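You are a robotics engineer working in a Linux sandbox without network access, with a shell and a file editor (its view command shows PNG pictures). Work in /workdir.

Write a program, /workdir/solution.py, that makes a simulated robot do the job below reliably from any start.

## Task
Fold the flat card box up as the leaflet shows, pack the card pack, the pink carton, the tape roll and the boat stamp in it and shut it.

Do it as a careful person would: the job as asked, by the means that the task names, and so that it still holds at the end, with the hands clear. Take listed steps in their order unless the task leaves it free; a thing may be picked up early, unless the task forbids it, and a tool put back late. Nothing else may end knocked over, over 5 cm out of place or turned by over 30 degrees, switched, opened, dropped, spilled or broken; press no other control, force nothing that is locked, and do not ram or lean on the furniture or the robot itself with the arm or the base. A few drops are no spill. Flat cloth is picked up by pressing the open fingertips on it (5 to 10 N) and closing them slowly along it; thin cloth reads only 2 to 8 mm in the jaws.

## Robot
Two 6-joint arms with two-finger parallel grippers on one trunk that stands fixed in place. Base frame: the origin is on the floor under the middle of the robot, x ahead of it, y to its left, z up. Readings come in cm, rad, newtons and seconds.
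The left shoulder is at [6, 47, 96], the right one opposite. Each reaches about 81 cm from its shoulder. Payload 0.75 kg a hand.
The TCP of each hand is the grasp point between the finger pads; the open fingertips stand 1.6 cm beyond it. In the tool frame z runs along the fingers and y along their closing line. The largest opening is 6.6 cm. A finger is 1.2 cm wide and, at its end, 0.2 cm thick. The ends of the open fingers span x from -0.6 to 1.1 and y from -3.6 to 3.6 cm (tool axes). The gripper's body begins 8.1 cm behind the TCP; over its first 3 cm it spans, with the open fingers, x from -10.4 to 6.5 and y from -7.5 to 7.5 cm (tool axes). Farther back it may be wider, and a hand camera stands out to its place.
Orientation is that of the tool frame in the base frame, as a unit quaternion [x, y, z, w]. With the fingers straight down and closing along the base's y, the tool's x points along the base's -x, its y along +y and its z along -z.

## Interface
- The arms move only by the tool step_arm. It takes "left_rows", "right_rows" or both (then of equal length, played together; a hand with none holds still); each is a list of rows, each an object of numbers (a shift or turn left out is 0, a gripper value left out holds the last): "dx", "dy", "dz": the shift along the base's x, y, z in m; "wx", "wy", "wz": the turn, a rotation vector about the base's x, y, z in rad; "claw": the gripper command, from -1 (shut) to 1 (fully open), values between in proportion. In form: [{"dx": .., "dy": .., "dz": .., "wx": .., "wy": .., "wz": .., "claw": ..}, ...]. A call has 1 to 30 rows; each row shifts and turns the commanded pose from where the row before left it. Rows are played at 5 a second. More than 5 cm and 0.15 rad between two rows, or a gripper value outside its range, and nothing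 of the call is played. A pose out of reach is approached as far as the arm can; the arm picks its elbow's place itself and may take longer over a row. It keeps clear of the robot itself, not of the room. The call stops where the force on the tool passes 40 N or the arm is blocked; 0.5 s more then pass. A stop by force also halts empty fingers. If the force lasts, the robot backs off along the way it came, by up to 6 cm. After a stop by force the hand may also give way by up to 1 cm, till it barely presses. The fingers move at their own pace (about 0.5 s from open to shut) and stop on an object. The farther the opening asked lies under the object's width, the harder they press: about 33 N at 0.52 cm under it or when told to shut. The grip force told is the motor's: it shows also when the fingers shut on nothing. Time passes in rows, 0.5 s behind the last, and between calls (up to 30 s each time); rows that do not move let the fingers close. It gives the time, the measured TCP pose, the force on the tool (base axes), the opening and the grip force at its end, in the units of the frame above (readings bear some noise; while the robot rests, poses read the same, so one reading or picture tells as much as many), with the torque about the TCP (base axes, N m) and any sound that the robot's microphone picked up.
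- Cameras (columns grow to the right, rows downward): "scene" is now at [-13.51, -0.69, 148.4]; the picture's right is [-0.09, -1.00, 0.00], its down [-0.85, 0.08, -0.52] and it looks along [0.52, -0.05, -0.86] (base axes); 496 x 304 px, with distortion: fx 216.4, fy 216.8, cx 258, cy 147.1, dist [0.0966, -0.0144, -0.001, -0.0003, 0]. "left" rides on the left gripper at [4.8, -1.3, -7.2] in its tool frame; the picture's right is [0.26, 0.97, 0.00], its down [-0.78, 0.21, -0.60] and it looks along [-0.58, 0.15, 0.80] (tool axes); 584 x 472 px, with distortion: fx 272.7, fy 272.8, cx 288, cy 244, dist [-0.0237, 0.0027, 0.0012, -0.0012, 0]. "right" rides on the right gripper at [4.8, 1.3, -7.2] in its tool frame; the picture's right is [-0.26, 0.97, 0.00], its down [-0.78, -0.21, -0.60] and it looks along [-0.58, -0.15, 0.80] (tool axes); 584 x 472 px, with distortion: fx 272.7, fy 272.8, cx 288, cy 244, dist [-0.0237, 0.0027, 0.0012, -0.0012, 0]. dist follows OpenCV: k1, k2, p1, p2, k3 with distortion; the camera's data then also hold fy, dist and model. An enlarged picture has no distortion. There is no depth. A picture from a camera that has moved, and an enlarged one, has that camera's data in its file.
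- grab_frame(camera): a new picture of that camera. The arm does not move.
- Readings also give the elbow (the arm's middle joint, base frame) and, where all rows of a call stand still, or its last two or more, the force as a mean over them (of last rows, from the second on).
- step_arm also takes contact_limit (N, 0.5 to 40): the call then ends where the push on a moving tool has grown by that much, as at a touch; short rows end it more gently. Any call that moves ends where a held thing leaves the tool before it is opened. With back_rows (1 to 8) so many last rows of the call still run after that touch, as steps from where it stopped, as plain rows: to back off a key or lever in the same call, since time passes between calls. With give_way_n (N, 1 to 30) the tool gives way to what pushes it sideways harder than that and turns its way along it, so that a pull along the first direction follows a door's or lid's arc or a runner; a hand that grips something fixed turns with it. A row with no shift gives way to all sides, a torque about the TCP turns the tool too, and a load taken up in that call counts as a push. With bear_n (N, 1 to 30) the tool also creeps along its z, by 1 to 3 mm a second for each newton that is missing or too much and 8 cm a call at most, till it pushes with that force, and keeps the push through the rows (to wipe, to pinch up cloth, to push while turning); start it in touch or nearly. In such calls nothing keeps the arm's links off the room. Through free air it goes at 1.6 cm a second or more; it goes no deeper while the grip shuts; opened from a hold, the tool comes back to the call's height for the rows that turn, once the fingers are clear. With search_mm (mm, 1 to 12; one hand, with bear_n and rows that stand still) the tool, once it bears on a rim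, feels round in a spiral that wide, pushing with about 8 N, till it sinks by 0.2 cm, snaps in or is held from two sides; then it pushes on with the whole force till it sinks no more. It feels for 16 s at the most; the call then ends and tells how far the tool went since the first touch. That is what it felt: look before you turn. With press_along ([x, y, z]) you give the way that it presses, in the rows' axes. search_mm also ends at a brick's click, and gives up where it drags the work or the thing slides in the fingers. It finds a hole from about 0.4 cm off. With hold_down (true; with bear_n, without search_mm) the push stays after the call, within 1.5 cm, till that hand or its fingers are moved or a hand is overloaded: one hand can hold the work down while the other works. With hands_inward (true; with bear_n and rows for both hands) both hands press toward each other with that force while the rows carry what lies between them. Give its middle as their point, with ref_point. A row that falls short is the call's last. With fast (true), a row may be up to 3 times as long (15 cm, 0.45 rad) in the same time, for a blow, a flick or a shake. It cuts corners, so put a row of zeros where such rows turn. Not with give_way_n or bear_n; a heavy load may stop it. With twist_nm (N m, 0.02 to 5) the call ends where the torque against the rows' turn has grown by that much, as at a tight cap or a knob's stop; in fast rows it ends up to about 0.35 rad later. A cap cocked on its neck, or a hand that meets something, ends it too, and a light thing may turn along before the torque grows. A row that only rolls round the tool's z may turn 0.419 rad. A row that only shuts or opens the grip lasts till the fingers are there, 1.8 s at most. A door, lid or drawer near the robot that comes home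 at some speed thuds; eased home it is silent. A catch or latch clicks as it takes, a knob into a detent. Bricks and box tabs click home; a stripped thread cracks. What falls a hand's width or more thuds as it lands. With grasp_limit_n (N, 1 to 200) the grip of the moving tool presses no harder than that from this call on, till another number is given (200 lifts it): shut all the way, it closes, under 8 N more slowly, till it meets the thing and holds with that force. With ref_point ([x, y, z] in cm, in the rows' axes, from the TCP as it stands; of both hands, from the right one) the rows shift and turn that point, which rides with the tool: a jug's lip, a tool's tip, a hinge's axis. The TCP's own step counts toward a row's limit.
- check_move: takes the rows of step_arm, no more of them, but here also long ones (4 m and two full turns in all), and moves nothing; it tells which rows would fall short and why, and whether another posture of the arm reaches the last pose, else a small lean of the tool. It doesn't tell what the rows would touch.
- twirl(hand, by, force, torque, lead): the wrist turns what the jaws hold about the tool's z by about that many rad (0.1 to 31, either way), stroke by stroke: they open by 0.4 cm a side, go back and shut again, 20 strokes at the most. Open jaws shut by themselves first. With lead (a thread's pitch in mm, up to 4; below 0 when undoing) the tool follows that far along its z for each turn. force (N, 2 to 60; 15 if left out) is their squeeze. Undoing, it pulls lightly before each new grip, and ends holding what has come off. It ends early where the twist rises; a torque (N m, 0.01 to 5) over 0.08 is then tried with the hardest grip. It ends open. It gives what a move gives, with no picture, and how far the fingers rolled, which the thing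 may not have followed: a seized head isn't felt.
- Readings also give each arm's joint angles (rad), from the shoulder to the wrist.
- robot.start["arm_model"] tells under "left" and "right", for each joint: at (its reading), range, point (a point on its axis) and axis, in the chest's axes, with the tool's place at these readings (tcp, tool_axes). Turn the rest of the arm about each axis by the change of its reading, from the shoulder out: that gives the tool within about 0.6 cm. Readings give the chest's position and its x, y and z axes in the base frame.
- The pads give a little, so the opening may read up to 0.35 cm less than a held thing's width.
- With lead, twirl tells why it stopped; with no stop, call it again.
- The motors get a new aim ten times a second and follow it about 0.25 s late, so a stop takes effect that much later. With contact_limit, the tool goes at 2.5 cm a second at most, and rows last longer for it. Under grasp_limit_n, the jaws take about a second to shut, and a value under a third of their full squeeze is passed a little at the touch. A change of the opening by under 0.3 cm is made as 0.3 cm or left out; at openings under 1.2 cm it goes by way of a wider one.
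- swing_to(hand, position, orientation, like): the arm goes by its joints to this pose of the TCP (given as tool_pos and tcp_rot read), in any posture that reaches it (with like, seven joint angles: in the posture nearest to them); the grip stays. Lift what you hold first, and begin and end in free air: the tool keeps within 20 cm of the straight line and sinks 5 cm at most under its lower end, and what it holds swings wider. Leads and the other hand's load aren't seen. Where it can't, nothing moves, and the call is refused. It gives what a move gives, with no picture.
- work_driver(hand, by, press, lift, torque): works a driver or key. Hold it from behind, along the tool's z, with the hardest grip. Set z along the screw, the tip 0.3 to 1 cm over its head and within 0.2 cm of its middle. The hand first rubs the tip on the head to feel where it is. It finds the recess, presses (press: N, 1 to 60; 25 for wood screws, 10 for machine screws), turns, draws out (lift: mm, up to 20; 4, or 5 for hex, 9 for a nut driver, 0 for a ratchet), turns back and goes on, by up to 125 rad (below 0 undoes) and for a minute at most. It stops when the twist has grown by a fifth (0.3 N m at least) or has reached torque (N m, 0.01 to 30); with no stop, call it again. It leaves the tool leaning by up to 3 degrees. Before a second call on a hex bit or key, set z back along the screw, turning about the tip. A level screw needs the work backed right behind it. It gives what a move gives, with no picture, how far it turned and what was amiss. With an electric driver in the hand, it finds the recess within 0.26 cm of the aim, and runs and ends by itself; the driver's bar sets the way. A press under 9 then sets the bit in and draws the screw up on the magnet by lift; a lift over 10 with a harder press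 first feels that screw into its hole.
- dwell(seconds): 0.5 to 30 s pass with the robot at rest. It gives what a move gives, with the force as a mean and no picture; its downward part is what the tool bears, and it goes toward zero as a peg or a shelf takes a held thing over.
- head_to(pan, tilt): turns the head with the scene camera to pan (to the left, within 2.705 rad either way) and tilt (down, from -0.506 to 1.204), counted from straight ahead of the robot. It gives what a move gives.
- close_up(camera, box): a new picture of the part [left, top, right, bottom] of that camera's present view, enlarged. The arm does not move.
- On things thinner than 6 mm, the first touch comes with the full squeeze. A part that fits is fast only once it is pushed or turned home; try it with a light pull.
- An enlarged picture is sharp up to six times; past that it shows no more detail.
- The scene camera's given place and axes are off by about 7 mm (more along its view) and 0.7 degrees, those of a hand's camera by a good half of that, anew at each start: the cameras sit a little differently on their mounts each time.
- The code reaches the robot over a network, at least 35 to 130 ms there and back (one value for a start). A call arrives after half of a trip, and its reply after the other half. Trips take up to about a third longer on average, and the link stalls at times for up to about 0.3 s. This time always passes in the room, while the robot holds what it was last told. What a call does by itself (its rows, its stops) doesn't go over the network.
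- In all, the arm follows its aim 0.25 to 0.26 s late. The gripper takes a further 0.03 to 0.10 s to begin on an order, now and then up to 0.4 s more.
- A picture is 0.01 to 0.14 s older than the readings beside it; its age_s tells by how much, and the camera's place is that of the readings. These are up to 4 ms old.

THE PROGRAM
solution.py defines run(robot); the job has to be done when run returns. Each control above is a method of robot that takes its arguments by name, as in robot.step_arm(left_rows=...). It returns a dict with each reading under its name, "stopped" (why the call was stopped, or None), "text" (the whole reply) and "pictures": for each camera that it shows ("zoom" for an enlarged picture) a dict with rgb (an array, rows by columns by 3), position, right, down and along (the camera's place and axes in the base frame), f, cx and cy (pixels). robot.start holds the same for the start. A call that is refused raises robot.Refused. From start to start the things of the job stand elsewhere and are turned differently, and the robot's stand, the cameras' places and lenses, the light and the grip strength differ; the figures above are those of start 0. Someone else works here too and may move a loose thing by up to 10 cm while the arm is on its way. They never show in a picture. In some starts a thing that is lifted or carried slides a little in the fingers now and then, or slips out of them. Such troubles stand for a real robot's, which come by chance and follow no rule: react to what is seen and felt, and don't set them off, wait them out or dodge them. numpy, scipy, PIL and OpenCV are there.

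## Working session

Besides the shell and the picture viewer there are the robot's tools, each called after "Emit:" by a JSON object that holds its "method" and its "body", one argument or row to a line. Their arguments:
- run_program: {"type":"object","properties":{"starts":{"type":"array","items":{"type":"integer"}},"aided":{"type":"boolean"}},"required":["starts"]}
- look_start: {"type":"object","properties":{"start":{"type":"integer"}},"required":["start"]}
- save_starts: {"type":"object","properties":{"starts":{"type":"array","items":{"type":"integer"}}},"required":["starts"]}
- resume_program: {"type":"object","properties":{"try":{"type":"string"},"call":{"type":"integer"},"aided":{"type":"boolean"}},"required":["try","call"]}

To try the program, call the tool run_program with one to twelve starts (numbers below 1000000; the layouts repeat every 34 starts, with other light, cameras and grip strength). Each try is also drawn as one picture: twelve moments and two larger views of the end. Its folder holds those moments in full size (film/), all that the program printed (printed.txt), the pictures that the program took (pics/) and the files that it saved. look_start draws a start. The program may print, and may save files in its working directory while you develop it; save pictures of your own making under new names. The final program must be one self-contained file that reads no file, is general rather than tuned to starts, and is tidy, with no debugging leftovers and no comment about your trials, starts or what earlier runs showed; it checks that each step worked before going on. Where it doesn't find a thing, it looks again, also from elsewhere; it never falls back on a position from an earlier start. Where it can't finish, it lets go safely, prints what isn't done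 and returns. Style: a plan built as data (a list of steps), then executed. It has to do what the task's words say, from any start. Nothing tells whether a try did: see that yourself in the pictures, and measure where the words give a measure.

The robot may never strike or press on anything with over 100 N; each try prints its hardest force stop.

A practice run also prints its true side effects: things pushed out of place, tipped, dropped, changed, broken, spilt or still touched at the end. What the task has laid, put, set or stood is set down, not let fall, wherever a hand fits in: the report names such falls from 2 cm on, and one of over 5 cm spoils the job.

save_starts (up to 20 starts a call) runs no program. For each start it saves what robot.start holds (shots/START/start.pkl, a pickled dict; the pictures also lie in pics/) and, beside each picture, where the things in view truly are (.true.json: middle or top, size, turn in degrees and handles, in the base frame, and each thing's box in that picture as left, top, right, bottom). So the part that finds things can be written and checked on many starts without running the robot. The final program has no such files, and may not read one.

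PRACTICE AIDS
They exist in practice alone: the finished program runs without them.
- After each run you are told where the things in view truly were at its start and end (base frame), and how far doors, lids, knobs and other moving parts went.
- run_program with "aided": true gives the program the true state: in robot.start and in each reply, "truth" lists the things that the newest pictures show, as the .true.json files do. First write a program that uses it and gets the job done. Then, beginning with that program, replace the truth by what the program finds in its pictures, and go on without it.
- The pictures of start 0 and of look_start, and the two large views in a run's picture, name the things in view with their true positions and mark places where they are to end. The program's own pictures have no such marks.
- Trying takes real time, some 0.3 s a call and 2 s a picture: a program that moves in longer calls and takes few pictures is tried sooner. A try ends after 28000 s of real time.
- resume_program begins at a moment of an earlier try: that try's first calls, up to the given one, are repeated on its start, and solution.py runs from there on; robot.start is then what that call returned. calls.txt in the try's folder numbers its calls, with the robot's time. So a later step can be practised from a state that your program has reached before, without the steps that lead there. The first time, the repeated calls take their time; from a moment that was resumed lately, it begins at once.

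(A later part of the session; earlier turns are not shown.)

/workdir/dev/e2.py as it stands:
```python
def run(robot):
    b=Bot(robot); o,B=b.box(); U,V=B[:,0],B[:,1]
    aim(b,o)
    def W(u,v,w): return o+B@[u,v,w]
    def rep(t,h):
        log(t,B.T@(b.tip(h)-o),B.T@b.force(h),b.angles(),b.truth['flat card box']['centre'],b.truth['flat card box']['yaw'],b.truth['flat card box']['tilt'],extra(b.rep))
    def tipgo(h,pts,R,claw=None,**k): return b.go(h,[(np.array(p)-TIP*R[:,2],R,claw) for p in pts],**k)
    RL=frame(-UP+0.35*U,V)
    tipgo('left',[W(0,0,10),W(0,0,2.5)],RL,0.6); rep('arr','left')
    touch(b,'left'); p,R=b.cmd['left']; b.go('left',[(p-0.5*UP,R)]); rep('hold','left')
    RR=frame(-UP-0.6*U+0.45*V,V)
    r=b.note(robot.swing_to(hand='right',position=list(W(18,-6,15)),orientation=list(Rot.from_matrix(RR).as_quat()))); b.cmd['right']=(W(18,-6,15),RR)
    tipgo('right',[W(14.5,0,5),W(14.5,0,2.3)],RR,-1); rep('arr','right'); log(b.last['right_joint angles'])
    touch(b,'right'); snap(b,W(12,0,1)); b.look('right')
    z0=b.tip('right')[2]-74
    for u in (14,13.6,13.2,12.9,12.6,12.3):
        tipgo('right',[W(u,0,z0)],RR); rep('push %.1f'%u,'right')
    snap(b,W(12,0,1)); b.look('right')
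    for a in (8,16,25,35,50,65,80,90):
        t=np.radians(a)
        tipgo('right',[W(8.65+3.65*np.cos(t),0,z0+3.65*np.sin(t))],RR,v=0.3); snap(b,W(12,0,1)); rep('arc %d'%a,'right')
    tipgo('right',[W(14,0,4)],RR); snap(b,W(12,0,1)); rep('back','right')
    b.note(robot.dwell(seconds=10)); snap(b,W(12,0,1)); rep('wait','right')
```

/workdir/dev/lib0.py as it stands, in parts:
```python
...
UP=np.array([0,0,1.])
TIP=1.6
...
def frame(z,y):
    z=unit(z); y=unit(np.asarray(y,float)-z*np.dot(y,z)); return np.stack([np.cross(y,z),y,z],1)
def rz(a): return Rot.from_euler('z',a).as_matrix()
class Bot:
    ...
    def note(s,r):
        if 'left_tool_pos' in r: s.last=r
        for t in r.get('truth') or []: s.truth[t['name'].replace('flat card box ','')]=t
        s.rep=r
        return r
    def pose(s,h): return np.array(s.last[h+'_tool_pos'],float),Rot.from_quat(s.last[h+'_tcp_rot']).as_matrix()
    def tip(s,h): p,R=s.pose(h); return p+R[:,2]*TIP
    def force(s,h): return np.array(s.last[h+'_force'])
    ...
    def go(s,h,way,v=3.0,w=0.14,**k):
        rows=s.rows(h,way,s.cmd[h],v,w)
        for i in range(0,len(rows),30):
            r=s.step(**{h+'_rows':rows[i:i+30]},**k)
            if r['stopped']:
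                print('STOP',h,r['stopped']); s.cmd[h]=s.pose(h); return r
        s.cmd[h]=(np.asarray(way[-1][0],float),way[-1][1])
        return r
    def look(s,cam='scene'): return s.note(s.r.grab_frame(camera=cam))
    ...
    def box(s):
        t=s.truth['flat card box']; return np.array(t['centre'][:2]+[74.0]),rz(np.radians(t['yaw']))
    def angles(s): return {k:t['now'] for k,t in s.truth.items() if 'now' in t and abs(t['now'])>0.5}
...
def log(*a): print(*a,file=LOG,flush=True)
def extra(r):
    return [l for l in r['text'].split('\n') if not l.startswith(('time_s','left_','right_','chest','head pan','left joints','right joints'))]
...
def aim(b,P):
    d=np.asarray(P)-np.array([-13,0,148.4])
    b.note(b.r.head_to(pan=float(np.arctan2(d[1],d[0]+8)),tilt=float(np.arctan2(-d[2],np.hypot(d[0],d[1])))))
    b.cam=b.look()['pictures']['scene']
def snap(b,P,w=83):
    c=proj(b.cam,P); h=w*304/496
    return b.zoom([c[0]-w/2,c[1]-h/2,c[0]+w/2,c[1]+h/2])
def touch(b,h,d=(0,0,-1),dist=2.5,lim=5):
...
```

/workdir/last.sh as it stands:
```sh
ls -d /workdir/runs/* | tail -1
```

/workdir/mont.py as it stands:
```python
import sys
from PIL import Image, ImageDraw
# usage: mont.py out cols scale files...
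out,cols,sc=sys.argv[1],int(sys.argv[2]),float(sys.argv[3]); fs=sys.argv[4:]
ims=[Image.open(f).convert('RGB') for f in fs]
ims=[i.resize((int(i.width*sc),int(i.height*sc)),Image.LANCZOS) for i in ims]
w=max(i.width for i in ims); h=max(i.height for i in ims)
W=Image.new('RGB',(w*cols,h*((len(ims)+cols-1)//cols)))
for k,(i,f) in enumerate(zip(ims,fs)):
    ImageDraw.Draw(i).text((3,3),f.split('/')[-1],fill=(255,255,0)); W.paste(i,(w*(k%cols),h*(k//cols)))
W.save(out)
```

Emit:
{"method": "run_program", "body": {
  "starts": [0],
  "aided": true
}}

```text
start 0: the program ran to its end; ended at 41 s after 40 calls; force stops 1, the hardest at 50 N; side effects: order box is still touched; picture: runs/008_start0/film.png
truly, at the start (base frame, cm): flat card box middle [35.0, 12.6, 74.1], turned -33.0 degrees; card pack middle [58.3, -3.3, 75.7], turned -46.0 degrees; flat card box inside top [35.1, 12.7, 74.3], turned -33.0 degrees; pink carton middle [64.1, -10.2, 75.7], turned -57.0 degrees; tape roll middle [50.7, -9.1, 75.7], turned 130.0 degrees; boat stamp middle [56.2, -15.6, 75.7], turned -40.0 degrees; flat card box back wall middle [39.7, 20.0, 74.1], turned to -0.0 degrees (shut 90.0, open 0.0); flat card box right side middle [44.1, 6.7, 74.1], turned to 0.0 degrees (shut 90.0, open 0.0); flat card box right back ear middle [48.8, 14.1, 74.1], turned to 0.0 degrees (shut 90.0, open 0.0); flat card box front wall middle [30.2, 5.1, 74.1], turned to -0.0 degrees (shut 90.0, open 0.0); flat card box lid middle [44.2, 27.0, 74.1], turned to -0.0 degrees (shut 90.0, open 0.0); flat card box left side middle [25.9, 18.4, 74.1], turned to 0.0 degrees (shut 90.0, open 0.0); flat card box left back ear middle [30.6, 25.8, 74.1], turned to 0.0 degrees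 (shut 90.0, open 0.0); flat card box right front ear middle [39.2, -0.9, 74.1], turned to -0.0 degrees (shut 90.0, open 0.0); flat card box right lid wing middle [52.6, 22.0, 74.1], turned to 0.0 degrees (shut 90.0, open 0.0); flat card box wall top middle [28.9, 3.0, 74.1], turned to -0.0 degrees (shut 90.0, open 0.0)
truly, at the end (base frame, cm): flat card box middle [35.1, 12.4, 74.1], turned -32.0 degrees; card pack middle [58.3, -3.3, 75.7], turned -46.0 degrees; flat card box inside top [35.2, 12.6, 74.3], turned -32.0 degrees; pink carton middle [64.1, -10.2, 75.7], turned -57.0 degrees; tape roll middle [50.7, -9.1, 75.7], turned 130.0 degrees; boat stamp middle [56.2, -15.6, 75.7], turned -40.0 degrees; flat card box back wall middle [39.9, 19.9, 74.1], turned to 0.0 degrees (shut 90.0, open 0.0); flat card box front wall middle [30.4, 5.0, 74.1], turned to 0.0 degrees (shut 90.0, open 0.0); flat card box left side middle [26.0, 18.2, 74.2], turned to 0.0 degrees (shut 90.0, open 0.0); flat card box wall top middle [29.0, 2.9, 74.2], turned to -0.0 degrees (shut 90.0, open 0.0); flat card box right side middle [44.2, 6.6, 74.2], turned to 0.0 degrees (shut 90.0, open 0.0); flat card box left back ear middle [30.7, 25.6, 74.2], turned to 0.0 degrees (shut 90.0, open 0.0); flat card box left front ear middle [21.2, 10.6, 74.2], turned to -0.0 degrees (shut 90.0, open 0.0); flat card box inner wall middle [27.7, 0.8, 74.1], turned to -0.0 degrees (shut 90.0, open 0.0); flat card box right back ear middle [48.9, 14.0, 74.2], turned to 0.1 degrees (shut 90.0, open 0.0); flat card box right front ear middle [39.4, -1.0, 74.2], turned to -0.0 degrees (shut 90.0, open 0.0)
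truly, parts that move: flat card box back wall turns from 90 (shut) to 0 (open) degrees: -0 at the start, -0 to -0 on the way, 0 at the end; flat card box right side turns from 90 (shut) to 0 (open) degrees: 0 at the start, 0 to 0 on the way, 0 at the end; flat card box right back ear turns from 90 (shut) to 0 (open) degrees: 0 at the start, 0 to 0.1 on the way, 0.1 at the end; flat card box front wall turns from 90 (shut) to 0 (open) degrees: -0 at the start, -0 to -0 on the way, 0 at the end; flat card box lid turns from 90 (shut) to 0 (open) degrees: -0 at the start, -0 to -0 on the way, -0 at the end; flat card box left side turns from 90 (shut) to 0 (open) degrees: 0 at the start, 0 to 0 on the way, 0 at the end; flat card box left back ear turns from 90 (shut) to 0 (open) degrees: 0 at the start, 0 to 0 on the way, 0 at the end; flat card box right front ear turns from 90 (shut) to 0 (open) degrees: -0 at the start, -0 to -0 on the way, -0 at the end
```

```bash
cd /workdir; L=$(./last.sh); ls $L; cat $L/log.txt; python3 mont.py tmp/a.png 4 0.8 $(ls $L/pics/*zoom.png $L/pics/0[1-9]*right.png)
```

```text
calls.txt
film
film.png
log.txt
pics
printed.txt
solution.py
arr [-0.1   0.14  3.27] [0.94 0.02 2.3 ] {} [35.0, 12.6, 74.1] -33.0 0 []
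touch left [34.96 12.77 74.64] [1.4 1.1 0.6] ["stopped in row 9 (left hand): the force on the tool changed by as much as was asked; the commanded pose now lies on the row's line, as far along as the tool got"]
hold [-0.1   0.11  0.66] [ 0.88 -0.62  3.5 ] {} [35.0, 12.5, 74.1] -33.0 0 []
arr [ 35.69 -59.87  12.99] [ 1.72 -0.08  3.9 ] {} [35.1, 12.4, 74.1] -32.0 0 ['stops so far: 1, the hardest at 50 N']
[-0.414, -0.065, 0.0, 2.271, 0.077, 0.937, -0.347]
touch right [ 32.43 -57.03  83.67] [ 1.  -0.5  4.5] ['stops so far: 1, the hardest at 50 N']
push 14.0 [ 34.86 -59.85  19.43] [ 0.64 -0.06 -4.  ] {} [35.1, 12.4, 74.1] -32.0 0 ['stops so far: 1, the hardest at 50 N']
push 13.6 [ 34.84 -59.75  19.89] [ 6.39  0.81 -1.5 ] {} [35.1, 12.4, 74.1] -32.0 0 ['stops so far: 1, the hardest at 50 N']
push 13.2 [ 34.53 -59.75  19.89] [ 7.06  0.89 -0.7 ] {} [35.1, 12.4, 74.1] -32.0 0 ['stops so far: 1, the hardest at 50 N']
push 12.9 [ 34.18 -59.75  19.93] [ 6.2   1.28 -1.2 ] {} [35.1, 12.4, 74.1] -32.0 0 ['stops so far: 1, the hardest at 50 N']
push 12.6 [ 33.87 -59.75  19.96] [ 7.33  0.47 -0.9 ] {} [35.1, 12.4, 74.1] -32.0 0 ['stops so far: 1, the hardest at 50 N']
push 12.3 [ 33.61 -59.75  19.96] [7.39 1.1  0.1 ] {} [35.1, 12.4, 74.1] -32.0 0 ['stops so far: 1, the hardest at 50 N']
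arc 8 [ 33.22 -59.82  20.04] [ 1.22 -0.4  -4.5 ] {} [35.1, 12.4, 74.1] -32.0 0 ['6.01 times; it has an f, cx and cy of its own']
arc 16 [ 33.04 -59.82  20.53] [ 0.44 -0.31 -4.8 ] {} [35.1, 12.4, 74.1] -32.0 0 ['6.01 times; it has an f, cx and cy of its own']
arc 25 [ 32.85 -59.78  21.05] [ 0.94  0.02 -4.5 ] {} [35.1, 12.4, 74.1] -32.0 0 ['6.01 times; it has an f, cx and cy of its own']
arc 35 [ 32.61 -59.8   21.62] [ 0.98  0.52 -4.9 ] {} [35.1, 12.4, 74.1] -32.0 0 ['6.01 times; it has an f, cx and cy of its own']
arc 50 [ 31.99 -59.76  22.41] [ 0.72 -0.01 -3.9 ] {} [35.1, 12.4, 74.1] -32.0 0 ['6.01 times; it has an f, cx and cy of its own']
arc 65 [ 31.46 -59.7   23.17] [ 5.91  0.26 -1.5 ] {} [35.1, 12.4, 74.1] -32.0 0 ['6.01 times; it has an f, cx and cy of its own']
arc 80 [ 30.7  -59.74  23.64] [6.33 0.17 0.1 ] {} [35.1, 12.4, 74.1] -32.0 0 ['6.01 times; it has an f, cx and cy of its own']
arc 90 [ 30.09 -59.68  23.67] [6.31 1.48 0.  ] {} [35.1, 12.4, 74.1] -32.0 0 ['6.01 times; it has an f, cx and cy of its own']
back [ 35.12 -59.63  14.72] [1.2 0.9 3.3] {} [35.1, 12.4, 74.1] -32.0 0 ['6.01 times; it has an f, cx and cy of its own']
wait [ 35.05 -59.68  14.52] [0.51 0.69 0.9 ] {} [35.1, 12.4, 74.1] -32.0 0 ['6.01 times; it has an f, cx and cy of its own']
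```

View /workdir/tmp/a.png

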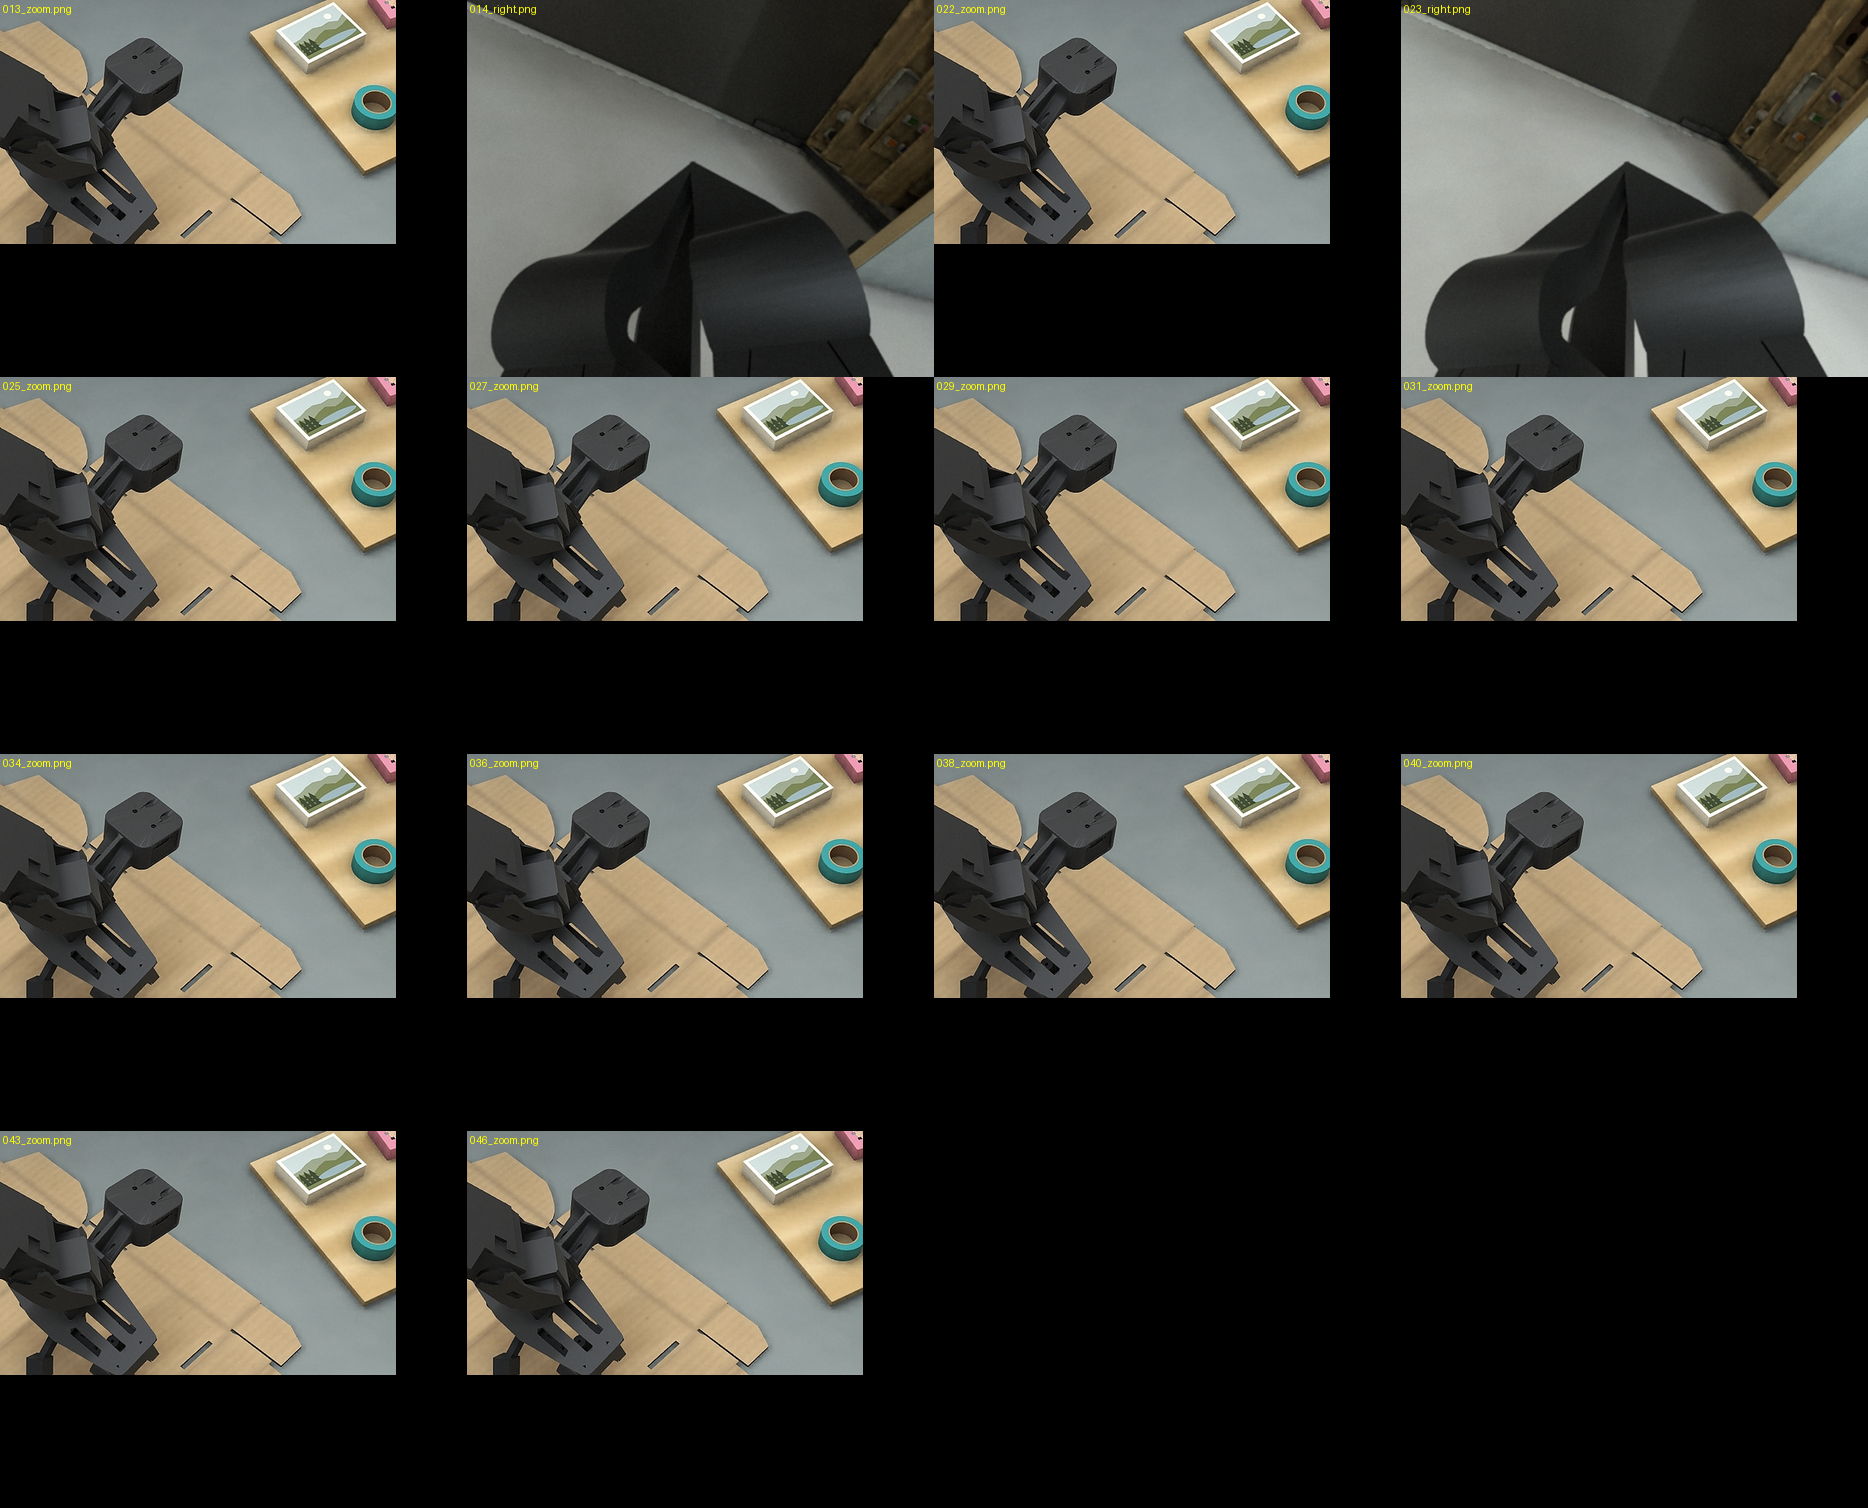

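```bash
cd /workdir; cat >> dev/lib0.py <<'EOF'
SH={'left':np.array([6,47,96.]),'right':np.array([6,-47,96.])}
def polar(h,p,R):
    w=p-R[:,2]*20-SH[h]; a=np.arctan2(w[1],w[0])
    return a,np.hypot(w[0],w[1]),w[2],rz(-a)@R
def unpolar(h,a,r,z,Q):
    R=rz(a)@Q; return SH[h]+np.array([r*np.cos(a),r*np.sin(a),z])+20*R[:,2],R
def transit(b,h,p,R,claw=None):
    a0,r0,z0,Q0=polar(h,*b.cmd[h]); a1,r1,z1,Q1=polar(h,p,R)
    way=[]
    if abs(a1-a0)>0.6:
        rm=min(r0,r1,26)
        for t in np.linspace(0,1,12): way.append(unpolar(h,a0+(a1-a0)*t,rm,z0,Q0))
        a0,r0=a1,rm
    rv=Rot.from_matrix(Q1@Q0.T).as_rotvec()
    for t in np.linspace(0,1,9)[1:]: way.append(unpolar(h,a0+(a1-a0)*t,r0+(r1-r0)*t,z0+(z1-z0)*t,Rot.from_rotvec(rv*t).as_matrix()@Q0)+(claw,))
    r=b.go(h,way,v=4.5); log('transit',h,b.pose(h)[0]-p,extra(r))
def settle(b,h,p,R,n=2):
    for i in range(n):
        q,S=b.pose(h); rv=Rot.from_matrix(R@S.T).as_rotvec()
        c,C=b.cmd[h]; b.go(h,[(c+p-q,Rot.from_rotvec(rv).as_matrix()@C)],v=0.5)
EOF
python3 - <<'EOF'
s=open('dev/e2.py').read()
s=s.replace("r=b.note(robot.swing_to(hand='right',position=list(W(18,-6,15)),orientation=list(Rot.from_matrix(RR).as_quat()))); b.cmd['right']=(W(18,-6,15),RR)","transit(b,'right',W(17,-4,15),RR)")
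s=s.replace("for a in (8,16,25,35,50,65,80,90):","for a in (8,16,30,50,70,90):").replace("; b.look('right')","")
s=s.replace("b.angles(),b.truth['flat card box']['centre'],b.truth['flat card box']['yaw'],b.truth['flat card box']['tilt'],extra(b.rep))","b.angles(),b.truth['flat card box']['centre'],b.truth['flat card box']['yaw'],b.truth['flat card box']['tilt'])")
open('dev/e2.py','w').write(s)
EOF
cat dev/lib0.py dev/e2.py > solution.py
```

```text
(no output)
```

Emit:
{"method": "run_program", "body": {
  "starts": [0],
  "aided": true
}}

```text
start 0: the program ran to its end; ended at 42 s after 34 calls; force stops 0; side effects: order box is still touched; picture: runs/009_start0/film.png
truly, at the start (base frame, cm): flat card box middle [35.0, 12.6, 74.1], turned -33.0 degrees; card pack middle [58.3, -3.3, 75.7], turned -46.0 degrees; flat card box inside top [35.1, 12.7, 74.3], turned -33.0 degrees; pink carton middle [64.1, -10.2, 75.7], turned -57.0 degrees; tape roll middle [50.7, -9.1, 75.7], turned 130.0 degrees; boat stamp middle [56.2, -15.6, 75.7], turned -40.0 degrees; flat card box back wall middle [39.7, 20.0, 74.1], turned to -0.0 degrees (shut 90.0, open 0.0); flat card box right side middle [44.1, 6.7, 74.1], turned to 0.0 degrees (shut 90.0, open 0.0); flat card box right back ear middle [48.8, 14.1, 74.1], turned to 0.0 degrees (shut 90.0, open 0.0); flat card box front wall middle [30.2, 5.1, 74.1], turned to -0.0 degrees (shut 90.0, open 0.0); flat card box lid middle [44.2, 27.0, 74.1], turned to -0.0 degrees (shut 90.0, open 0.0); flat card box left side middle [25.9, 18.4, 74.1], turned to 0.0 degrees (shut 90.0, open 0.0); flat card box left back ear middle [30.6, 25.8, 74.1], turned to 0.0 degrees (shut 90.0, open 0.0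); flat card box right front ear middle [39.2, -0.9, 74.1], turned to -0.0 degrees (shut 90.0, open 0.0); flat card box right lid wing middle [52.6, 22.0, 74.1], turned to 0.0 degrees (shut 90.0, open 0.0); flat card box wall top middle [28.9, 3.0, 74.1], turned to -0.0 degrees (shut 90.0, open 0.0)
truly, at the end (base frame, cm): flat card box middle [35.1, 12.5, 74.1], turned -33.0 degrees; card pack middle [58.3, -3.3, 75.7], turned -46.0 degrees; flat card box inside top [35.2, 12.6, 74.3], turned -33.0 degrees; pink carton middle [64.1, -10.2, 75.7], turned -57.0 degrees; tape roll middle [50.7, -9.1, 75.7], turned 130.0 degrees; boat stamp middle [56.2, -15.6, 75.7], turned -40.0 degrees; flat card box right side middle [44.2, 6.7, 74.2], turned to 0.0 degrees (shut 90.0, open 0.0); flat card box back wall middle [39.8, 19.9, 74.1], turned to 0.0 degrees (shut 90.0, open 0.0); flat card box front wall middle [30.3, 5.0, 74.1], turned to 0.0 degrees (shut 90.0, open 0.0); flat card box right front ear middle [39.3, -0.9, 74.2], turned to 0.0 degrees (shut 90.0, open 0.0); flat card box left side middle [25.9, 18.3, 74.2], turned to 0.0 degrees (shut 90.0, open 0.0); flat card box wall top middle [29.0, 2.9, 74.2], turned to -0.0 degrees (shut 90.0, open 0.0); flat card box right back ear middle [48.9, 14.1, 74.2], turned to 0.0 degrees (shut 90.0, open 0.0); flat card box left back ear middle [30.7, 25.7, 74.2], turned to 0.0 degrees (shut 90.0, open 0.0); flat card box left front ear middle [21.1, 10.7, 74.2], turned to 0.0 degrees (shut 90.0, open 0.0); flat card box inner wall middle [27.7, 0.9, 74.2], turned to -0.0 degrees (shut 90.0, open 0.0)
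truly, parts that move: flat card box back wall turns from 90 (shut) to 0 (open) degrees: -0 at the start, -0 to -0 on the way, 0 at the end; flat card box right side turns from 90 (shut) to 0 (open) degrees: 0 at the start, 0 to 0 on the way, 0 at the end; flat card box right back ear turns from 90 (shut) to 0 (open) degrees: 0 at the start, 0 to 0 on the way, 0 at the end; flat card box front wall turns from 90 (shut) to 0 (open) degrees: -0 at the start, -0 to -0 on the way, 0 at the end; flat card box lid turns from 90 (shut) to 0 (open) degrees: -0 at the start, -0 to -0 on the way, -0 at the end; flat card box left side turns from 90 (shut) to 0 (open) degrees: 0 at the start, 0 to 0 on the way, 0 at the end; flat card box left back ear turns from 90 (shut) to 0 (open) degrees: 0 at the start, 0 to 0 on the way, 0 at the end; flat card box right front ear turns from 90 (shut) to 0 (open) degrees: -0 at the start, -0 to -0 on the way, 0 at the end
```

```bash
cd /workdir; L=$(./last.sh); cat $L/log.txt; python3 mont.py tmp/a.png 4 0.7 $(ls $L/pics/*zoom.png | head -8)
```

```text
arr [-0.05  0.14  3.25] [ 1.   -0.07  2.3 ] {} [35.0, 12.6, 74.1] -33.0 0
touch left [34.99 12.75 74.65] [1.8 0.3 0.2] ["stopped in row 9 (left hand): the force on the tool changed by as much as was asked; the commanded pose now lies on the row's line, as far along as the tool got"]
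hold [-0.03  0.11  0.67] [ 1.16 -0.68  4.2 ] {} [35.0, 12.5, 74.1] -33.0 0
transit right [-0.1  -0.49 -0.59] []
arr [14.91 -0.93  5.26] [ -5.28 -14.64   1.9 ] {} [35.1, 12.5, 74.1] -33.0 0
[0.709, 1.232, 0.0, 0.457, 0.609, 1.285, 1.269]
touch right [46.78  3.57 77.96] [-9.  -7.4  0.2] ["stopped in row 2 (right hand): the force on the tool changed by as much as was asked; the commanded pose now lies on the row's line, as far along as the tool got"]
push 14.0 [14.44 -1.04  3.96] [ 1.12  2.87 -0.3 ] {} [35.1, 12.5, 74.1] -33.0 0
push 13.6 [13.97 -1.23  3.27] [ 4.42 17.06 -3.9 ] {} [35.1, 12.5, 74.1] -33.0 0
push 13.2 [13.62 -1.33  2.84] [ 6.   21.06 -4.7 ] {} [35.1, 12.5, 74.1] -33.0 0
push 12.9 [13.36 -1.4   2.7 ] [ 5.03 21.27 -6.  ] {} [35.1, 12.5, 74.1] -33.0 0
push 12.6 [13.02 -1.43  2.68] [ 6.41 21.34 -6.2 ] {} [35.1, 12.5, 74.1] -33.0 0
push 12.3 [12.73 -1.41  2.76] [ 5.75 21.62 -5.5 ] {} [35.1, 12.5, 74.1] -33.0 0
arc 8 [12.73 -1.38  3.06] [ 3.1 11.2 -6.1] {} [35.1, 12.5, 74.1] -33.0 0
arc 16 [12.51 -1.32  3.56] [ 3.72 11.72 -6.2 ] {} [35.1, 12.5, 74.1] -33.0 0
arc 30 [12.27 -1.19  4.62] [ 4.52 20.22 -5.5 ] {} [35.1, 12.5, 74.1] -33.0 0
arc 50 [11.44 -1.28  5.43] [ 5.19 18.27 -4.7 ] {} [35.1, 12.5, 74.1] -33.0 0
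arc 70 [10.27 -1.25  6.11] [ 4.08 16.48 -4.9 ] {} [35.1, 12.5, 74.1] -33.0 0
arc 90 [ 9.03 -1.16  6.4 ] [ 4.08 21.25 -5.1 ] {} [35.1, 12.5, 74.1] -33.0 0
back [14.43 -0.97  4.5 ] [ -4.69 -15.92   1.6 ] {} [35.1, 12.5, 74.1] -33.0 0
wait [14.41 -0.92  4.51] [-3.07 -8.31  1.7 ] {} [35.1, 12.5, 74.1] -33.0 0
```

View /workdir/tmp/a.png

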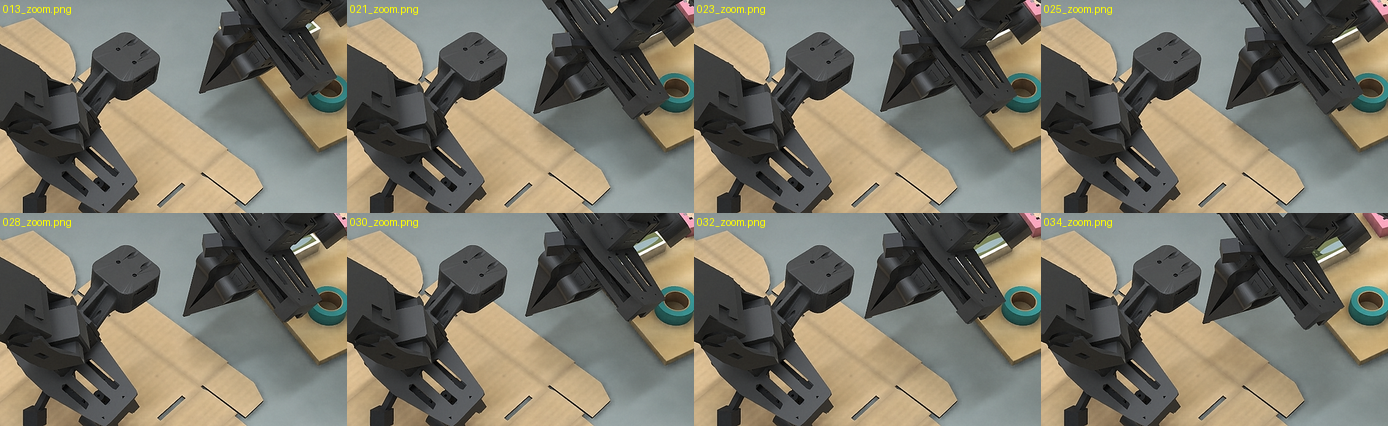

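```bash
cd /workdir; cat > dev/e3.py <<'EOF'
def claw_of(w): return float(np.clip(w/3.3-1,-1,1))
def run(robot):
    b=Bot(robot); o,B=b.box(); U,V=B[:,0],B[:,1]
    aim(b,o); h='left'
    def W(u,v,w): return o+B@[u,v,w]
    def rep(t):
        T=b.truth['flat card box']; p,R=b.pose(h); w=b.last[h+'_gripper_width']
        log(t,B.T@(b.tip(h)+R[:,1]*w/2-o),B.T@(b.tip(h)-R[:,1]*w/2-o),w,b.last[h+'_finger_force'],B.T@b.force(h),b.angles(),B.T@(T['centre']-o),T['yaw'],T['tilt'],b.rep['stopped'])
    R0=frame(-UP,-U)
    if R0[:,0]@V>0: R0=frame(-UP,U)
    def pose(inner,roll,w):
        Q=Rot.from_rotvec(V*np.radians(roll)).as_matrix(); R=Q@R0
        return (inner-Q@U*w/2-TIP*R[:,2],R,claw_of(w))
    v=2; ui=-7.0
    b.go(h,[pose(W(ui,v,10),-6,6.6),pose(W(ui,v,2.6),-6,6.6)]); rep('arr')
    touch(b,h); rep('touch'); b.look(h)
    z=0.0
    b.go(h,[pose(W(ui,v,z),0,6.6)],v=0.3,w=0.03); rep('flat'); b.look(h)
    b.go(h,[pose(W(ui,v,z),0,5.7)]*3,v=0.3); rep('sq'); b.look(h)
    for roll,w in ((5,5.4),(10,5.1),(15,4.8),(22,4.4),(30,3.8)):
        b.go(h,[pose(W(ui,v,z),roll,w)]*2,v=0.3,w=0.03); b.look(h); rep('roll %d'%roll)
    b.go(h,[pose(W(ui,v,z),30,6.6)]*3); b.look(h); rep('open')
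    b.go(h,[pose(W(ui,v,6),30,6.6)]); b.look(h); rep('up')
    b.note(robot.dwell(seconds=20)); snap(b,W(-10,0,1)); rep('wait')
EOF
cat dev/lib0.py dev/e3.py > solution.py
```

```text
(no output)
```

Emit:
{"method": "run_program", "body": {
  "starts": [0],
  "aided": true
}}

```text
start 0: the program ran to its end; ended at 41 s after 26 calls; force stops 0; side effects: none; picture: runs/010_start0/film.png
truly, at the start (base frame, cm): flat card box middle [35.0, 12.6, 74.1], turned -33.0 degrees; card pack middle [58.3, -3.3, 75.7], turned -46.0 degrees; flat card box inside top [35.1, 12.7, 74.3], turned -33.0 degrees; pink carton middle [64.1, -10.2, 75.7], turned -57.0 degrees; tape roll middle [50.7, -9.1, 75.7], turned 130.0 degrees; boat stamp middle [56.2, -15.6, 75.7], turned -40.0 degrees; flat card box back wall middle [39.7, 20.0, 74.1], turned to -0.0 degrees (shut 90.0, open 0.0); flat card box right side middle [44.1, 6.7, 74.1], turned to 0.0 degrees (shut 90.0, open 0.0); flat card box right back ear middle [48.8, 14.1, 74.1], turned to 0.0 degrees (shut 90.0, open 0.0); flat card box front wall middle [30.2, 5.1, 74.1], turned to -0.0 degrees (shut 90.0, open 0.0); flat card box lid middle [44.2, 27.0, 74.1], turned to -0.0 degrees (shut 90.0, open 0.0); flat card box left side middle [25.9, 18.4, 74.1], turned to 0.0 degrees (shut 90.0, open 0.0); flat card box left back ear middle [30.6, 25.8, 74.1], turned to 0.0 degrees (shut 90.0, open 0.0); flat card box right front ear middle [39.2, -0.9, 74.1], turned to -0.0 degrees (shut 90.0, open 0.0); flat card box right lid wing middle [52.6, 22.0, 74.1], turned to 0.0 degrees (shut 90.0, open 0.0); flat card box wall top middle [28.9, 3.0, 74.1], turned to -0.0 degrees (shut 90.0, open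 0.0)
truly, at the end (base frame, cm): flat card box middle [35.7, 12.3, 74.1], turned -33.0 degrees; card pack middle [58.3, -3.3, 75.7], turned -46.0 degrees; flat card box inside top [35.8, 12.4, 74.3], turned -33.0 degrees; pink carton middle [64.1, -10.2, 75.7], turned -57.0 degrees; tape roll middle [50.7, -9.1, 75.7], turned 130.0 degrees; boat stamp middle [56.2, -15.6, 75.7], turned -40.0 degrees; flat card box left side middle [26.6, 18.1, 74.2], turned to 0.5 degrees (shut 90.0, open 0.0); flat card box left back ear middle [31.4, 25.5, 74.2], turned to 0.4 degrees (shut 90.0, open 0.0); flat card box left front ear middle [21.8, 10.5, 74.2], turned to 0.5 degrees (shut 90.0, open 0.0); flat card box back wall middle [40.5, 19.7, 74.1], turned to 0.0 degrees (shut 90.0, open 0.0); flat card box left lid wing middle [36.9, 32.2, 74.2], turned to 0.0 degrees (shut 90.0, open 0.0); flat card box front wall middle [31.0, 4.9, 74.2], turned to 0.4 degrees (shut 90.0, open 0.0); flat card box wall top middle [29.6, 2.8, 74.2], turned to -0.0 degrees (shut 90.0, open 0.0); flat card box lid middle [45.0, 26.7, 74.2], turned to -0.0 degrees (shut 90.0, open 0.0); flat card box inner wall middle [28.3, 0.7, 74.2], turned to -0.0 degrees (shut 90.0, open 0.0); flat card box right side middle [44.8, 6.4, 74.2], turned to 0.2 degrees (shut 90.0, open 0.0)
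truly, parts that move: flat card box back wall turns from 90 (shut) to 0 (open) degrees: -0 at the start, -0 to 0.1 on the way, 0 at the end; flat card box right side turns from 90 (shut) to 0 (open) degrees: 0 at the start, 0 to 0.2 on the way, 0.2 at the end; flat card box right back ear turns from 90 (shut) to 0 (open) degrees: 0 at the start, 0 to 0 on the way, 0 at the end; flat card box front wall turns from 90 (shut) to 0 (open) degrees: -0 at the start, -0 to 0.4 on the way, 0.4 at the end; flat card box lid turns from 90 (shut) to 0 (open) degrees: -0 at the start, -0 to -0 on the way, -0 at the end; flat card box left side turns from 90 (shut) to 0 (open) degrees: 0 at the start, 0 to 0.5 on the way, 0.5 at the end; flat card box left back ear turns from 90 (shut) to 0 (open) degrees: 0 at the start, 0 to 0.4 on the way, 0.4 at the end; flat card box right front ear turns from 90 (shut) to 0 (open) degrees: -0 at the start, -0 to -0 on the way, -0 at the end
```

```bash
cd /workdir; L=$(./last.sh); cat $L/log.txt; python3 mont.py tmp/a.png 4 0.6 $(ls $L/pics/*left.png | tail -n +2 | head -8)
```

```text
arr [-13.55   2.09   2.75] [-6.99  2.1   3.49] 6.6 0.0 [1.03 0.07 2.3 ] {} [0.  0.  0.1] -33.0 0 None
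touch left [27.44 19.96 74.41] [-0.2  3.2  0.4] ["stopped in row 10 (left hand): the force on the tool changed by as much as was asked; the commanded pose now lies on the row's line, as far along as the tool got"]
touch [-13.63   2.05   0.05] [-7.07  2.06  0.77] 6.6 0.2 [-1.91  2.57  0.4 ] {} [0.  0.  0.1] -33.0 0 stopped in row 10 (left hand): the force on the tool changed by as much as was asked; the commanded pose now lies on the row's line, as far along as the tool got
flat [-13.89   2.09   0.28] [-7.32  2.11  0.32] 6.57 0.0 [-8.32  2.71  6.9 ] {} [ 0.05 -0.08  0.1 ] -33.0 0 None
sq [-13.     2.04   0.29] [-7.36  2.03  0.31] 5.64 0.2 [-7.71  2.15  8.3 ] {} [ 0.19 -0.11  0.1 ] -32.0 0 None
roll 5 [-12.71   1.93   0.73] [-7.42  1.9   0.32] 5.3 0.1 [-6.89  1.25  7.2 ] {} [ 0.19 -0.11  0.1 ] -32.0 0 None
roll 10 [-12.34   1.86   1.17] [-7.45  1.84  0.33] 4.96 0.1 [-7.11  1.58  8.4 ] {} [ 0.19 -0.11  0.1 ] -32.0 0 None
roll 15 [-12.16   1.78   1.62] [-7.4   1.75  0.35] 4.93 0.1 [-8.91  1.61  8.9 ] {} [ 0.19 -0.11  0.1 ] -32.0 0 None
roll 22 [-11.5    1.76   1.96] [-7.44  1.72  0.35] 4.37 0.0 [-9.25  1.39  7.6 ] {} [0.22 0.03 0.1 ] -32.0 0 None
roll 30 [-10.71   1.77   2.22] [-7.48  1.73  0.37] 3.72 0.1 [-8.74  0.05  6.1 ] {} [0.31 0.08 0.1 ] -32.0 0 None
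open [-12.42   1.87   3.57] [-6.68  1.78  0.37] 6.57 0.0 [11.58 -3.69  6.9 ] {} [1.03 0.07 0.1 ] -33.0 0 None
up [-13.33   2.13   8.55] [-7.69  2.12  5.13] 6.6 0.1 [ 0.39 -0.23 -5.3 ] {} [0.75 0.13 0.1 ] -33.0 0 None
wait [-13.07   2.14   8.96] [-7.39  2.12  5.59] 6.6 0.0 [ 3.52 -0.46 -2.5 ] {} [0.75 0.13 0.1 ] -33.0 0 None
```

View /workdir/tmp/a.png

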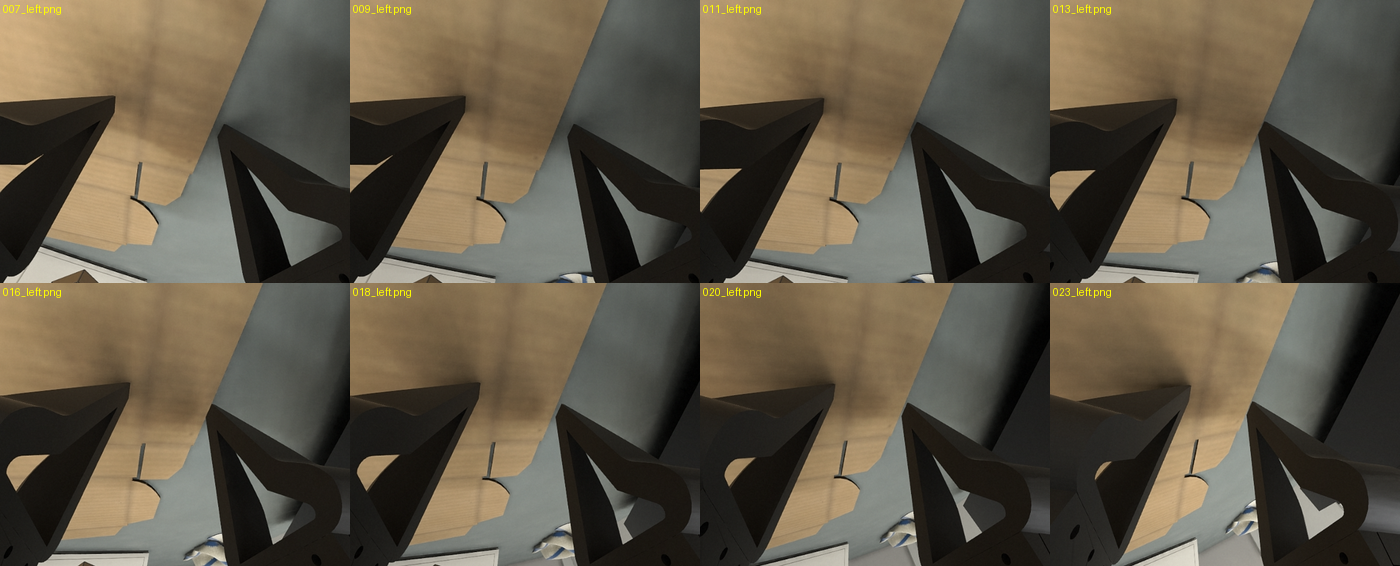

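```bash
cd /workdir; python3 - <<'EOF'
s=open('dev/e3.py').read()
i=s.index("    z=0.0"); j=s.index("    b.go(h,[pose(W(ui,v,z),30,6.6)]*3)")
s=s[:i]+'''    z=0.0
    b.go(h,[pose(W(ui,v,z),-2.5,6.6)],v=0.3,w=0.03); rep('flat')
    for w in (6.0,5.7,5.4,5.1):
        b.go(h,[pose(W(ui,v,z),-2.5,w)]*2,v=0.3); rep('sq')
        if b.last[h+'_finger_force']>3: break
    b.look(h); w0=w
    for roll,dw in ((1,0),(5,0),(10,0.3),(15,0.3),(22,0.6),(30,1.0),(30,2),(30,3)):
        b.go(h,[pose(W(ui,v,z),roll,w0-dw)]*2,v=0.3,w=0.03); b.look(h); rep('roll %d'%roll)
'''+s[j:]
open('dev/e3.py','w').write(s)
EOF
cat dev/lib0.py dev/e3.py > solution.py
```

```text
(no output)
```

Emit:
{"method": "run_program", "body": {
  "starts": [0],
  "aided": true
}}

```text
start 0: the program ran to its end; ended at 48 s after 34 calls; force stops 0; side effects: none; picture: runs/011_start0/film.png
truly, at the start (base frame, cm): flat card box middle [35.0, 12.6, 74.1], turned -33.0 degrees; card pack middle [58.3, -3.3, 75.7], turned -46.0 degrees; flat card box inside top [35.1, 12.7, 74.3], turned -33.0 degrees; pink carton middle [64.1, -10.2, 75.7], turned -57.0 degrees; tape roll middle [50.7, -9.1, 75.7], turned 130.0 degrees; boat stamp middle [56.2, -15.6, 75.7], turned -40.0 degrees; flat card box back wall middle [39.7, 20.0, 74.1], turned to -0.0 degrees (shut 90.0, open 0.0); flat card box right side middle [44.1, 6.7, 74.1], turned to 0.0 degrees (shut 90.0, open 0.0); flat card box right back ear middle [48.8, 14.1, 74.1], turned to 0.0 degrees (shut 90.0, open 0.0); flat card box front wall middle [30.2, 5.1, 74.1], turned to -0.0 degrees (shut 90.0, open 0.0); flat card box lid middle [44.2, 27.0, 74.1], turned to -0.0 degrees (shut 90.0, open 0.0); flat card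 box left side middle [25.9, 18.4, 74.1], turned to 0.0 degrees (shut 90.0, open 0.0); flat card box left back ear middle [30.6, 25.8, 74.1], turned to 0.0 degrees (shut 90.0, open 0.0); flat card box right front ear middle [39.2, -0.9, 74.1], turned to -0.0 degrees (shut 90.0, open 0.0); flat card box right lid wing middle [52.6, 22.0, 74.1], turned to 0.0 degrees (shut 90.0, open 0.0); flat card box wall top middle [28.9, 3.0, 74.1], turned to -0.0 degrees (shut 90.0, open 0.0)
truly, at the end (base frame, cm): flat card box middle [36.3, 11.8, 74.1], turned -34.0 degrees; card pack middle [58.3, -3.3, 75.7], turned -46.0 degrees; flat card box inside top [36.4, 11.9, 74.3], turned -34.0 degrees; pink carton middle [64.1, -10.2, 75.7], turned -57.0 degrees; tape roll middle [50.7, -9.1, 75.7], turned 130.0 degrees; boat stamp middle [56.2, -15.6, 75.7], turned -40.0 degrees; flat card box left side middle [27.3, 17.8, 74.2], turned to 1.4 degrees (shut 90.0, open 0.0); flat card box left back ear middle [32.2, 25.1, 74.2], turned to 0.6 degrees (shut 90.0, open 0.0); flat card box left front ear middle [22.3, 10.3, 74.2], turned to 0.4 degrees (shut 90.0, open 0.0); flat card box back wall middle [41.2, 19.1, 74.1], turned to 0.0 degrees (shut 90.0, open 0.0); flat card box left lid wing middle [37.8, 31.7, 74.2], turned to 0.0 degrees (shut 90.0, open 0.0); flat card box front wall middle [31.4, 4.5, 74.2], turned to 0.5 degrees (shut 90.0, open 0.0); flat card box wall top middle [30.0, 2.4, 74.2], turned to -0.0 degrees (shut 90.0, open 0.0); flat card box lid middle [45.8, 26.0, 74.2], turned to -0.0 degrees (shut 90.0, open 0.0); flat card box inner wall middle [28.6, 0.4, 74.2], turned to 0.0 degrees (shut 90.0, open 0.0); flat card box right side middle [45.3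, 5.8, 74.2], turned to 0.0 degrees (shut 90.0, open 0.0)
truly, parts that move: flat card box back wall turns from 90 (shut) to 0 (open) degrees: -0 at the start, -0 to 0.1 on the way, 0 at the end; flat card box right side turns from 90 (shut) to 0 (open) degrees: 0 at the start, 0 to 0 on the way, 0 at the end; flat card box right back ear turns from 90 (shut) to 0 (open) degrees: 0 at the start, 0 to 0 on the way, 0 at the end; flat card box front wall turns from 90 (shut) to 0 (open) degrees: -0 at the start, -0 to 0.5 on the way, 0.5 at the end; flat card box lid turns from 90 (shut) to 0 (open) degrees: -0 at the start, -0 to -0 on the way, -0 at the end; flat card box left side turns from 90 (shut) to 0 (open) degrees: 0 at the start, 0 to 1.6 on the way, 1.4 at the end; flat card box left back ear turns from 90 (shut) to 0 (open) degrees: 0 at the start, 0 to 0.6 on the way, 0.6 at the end; flat card box right front ear turns from 90 (shut) to 0 (open) degrees: -0 at the start, -0 to -0 on the way, -0 at the end
```

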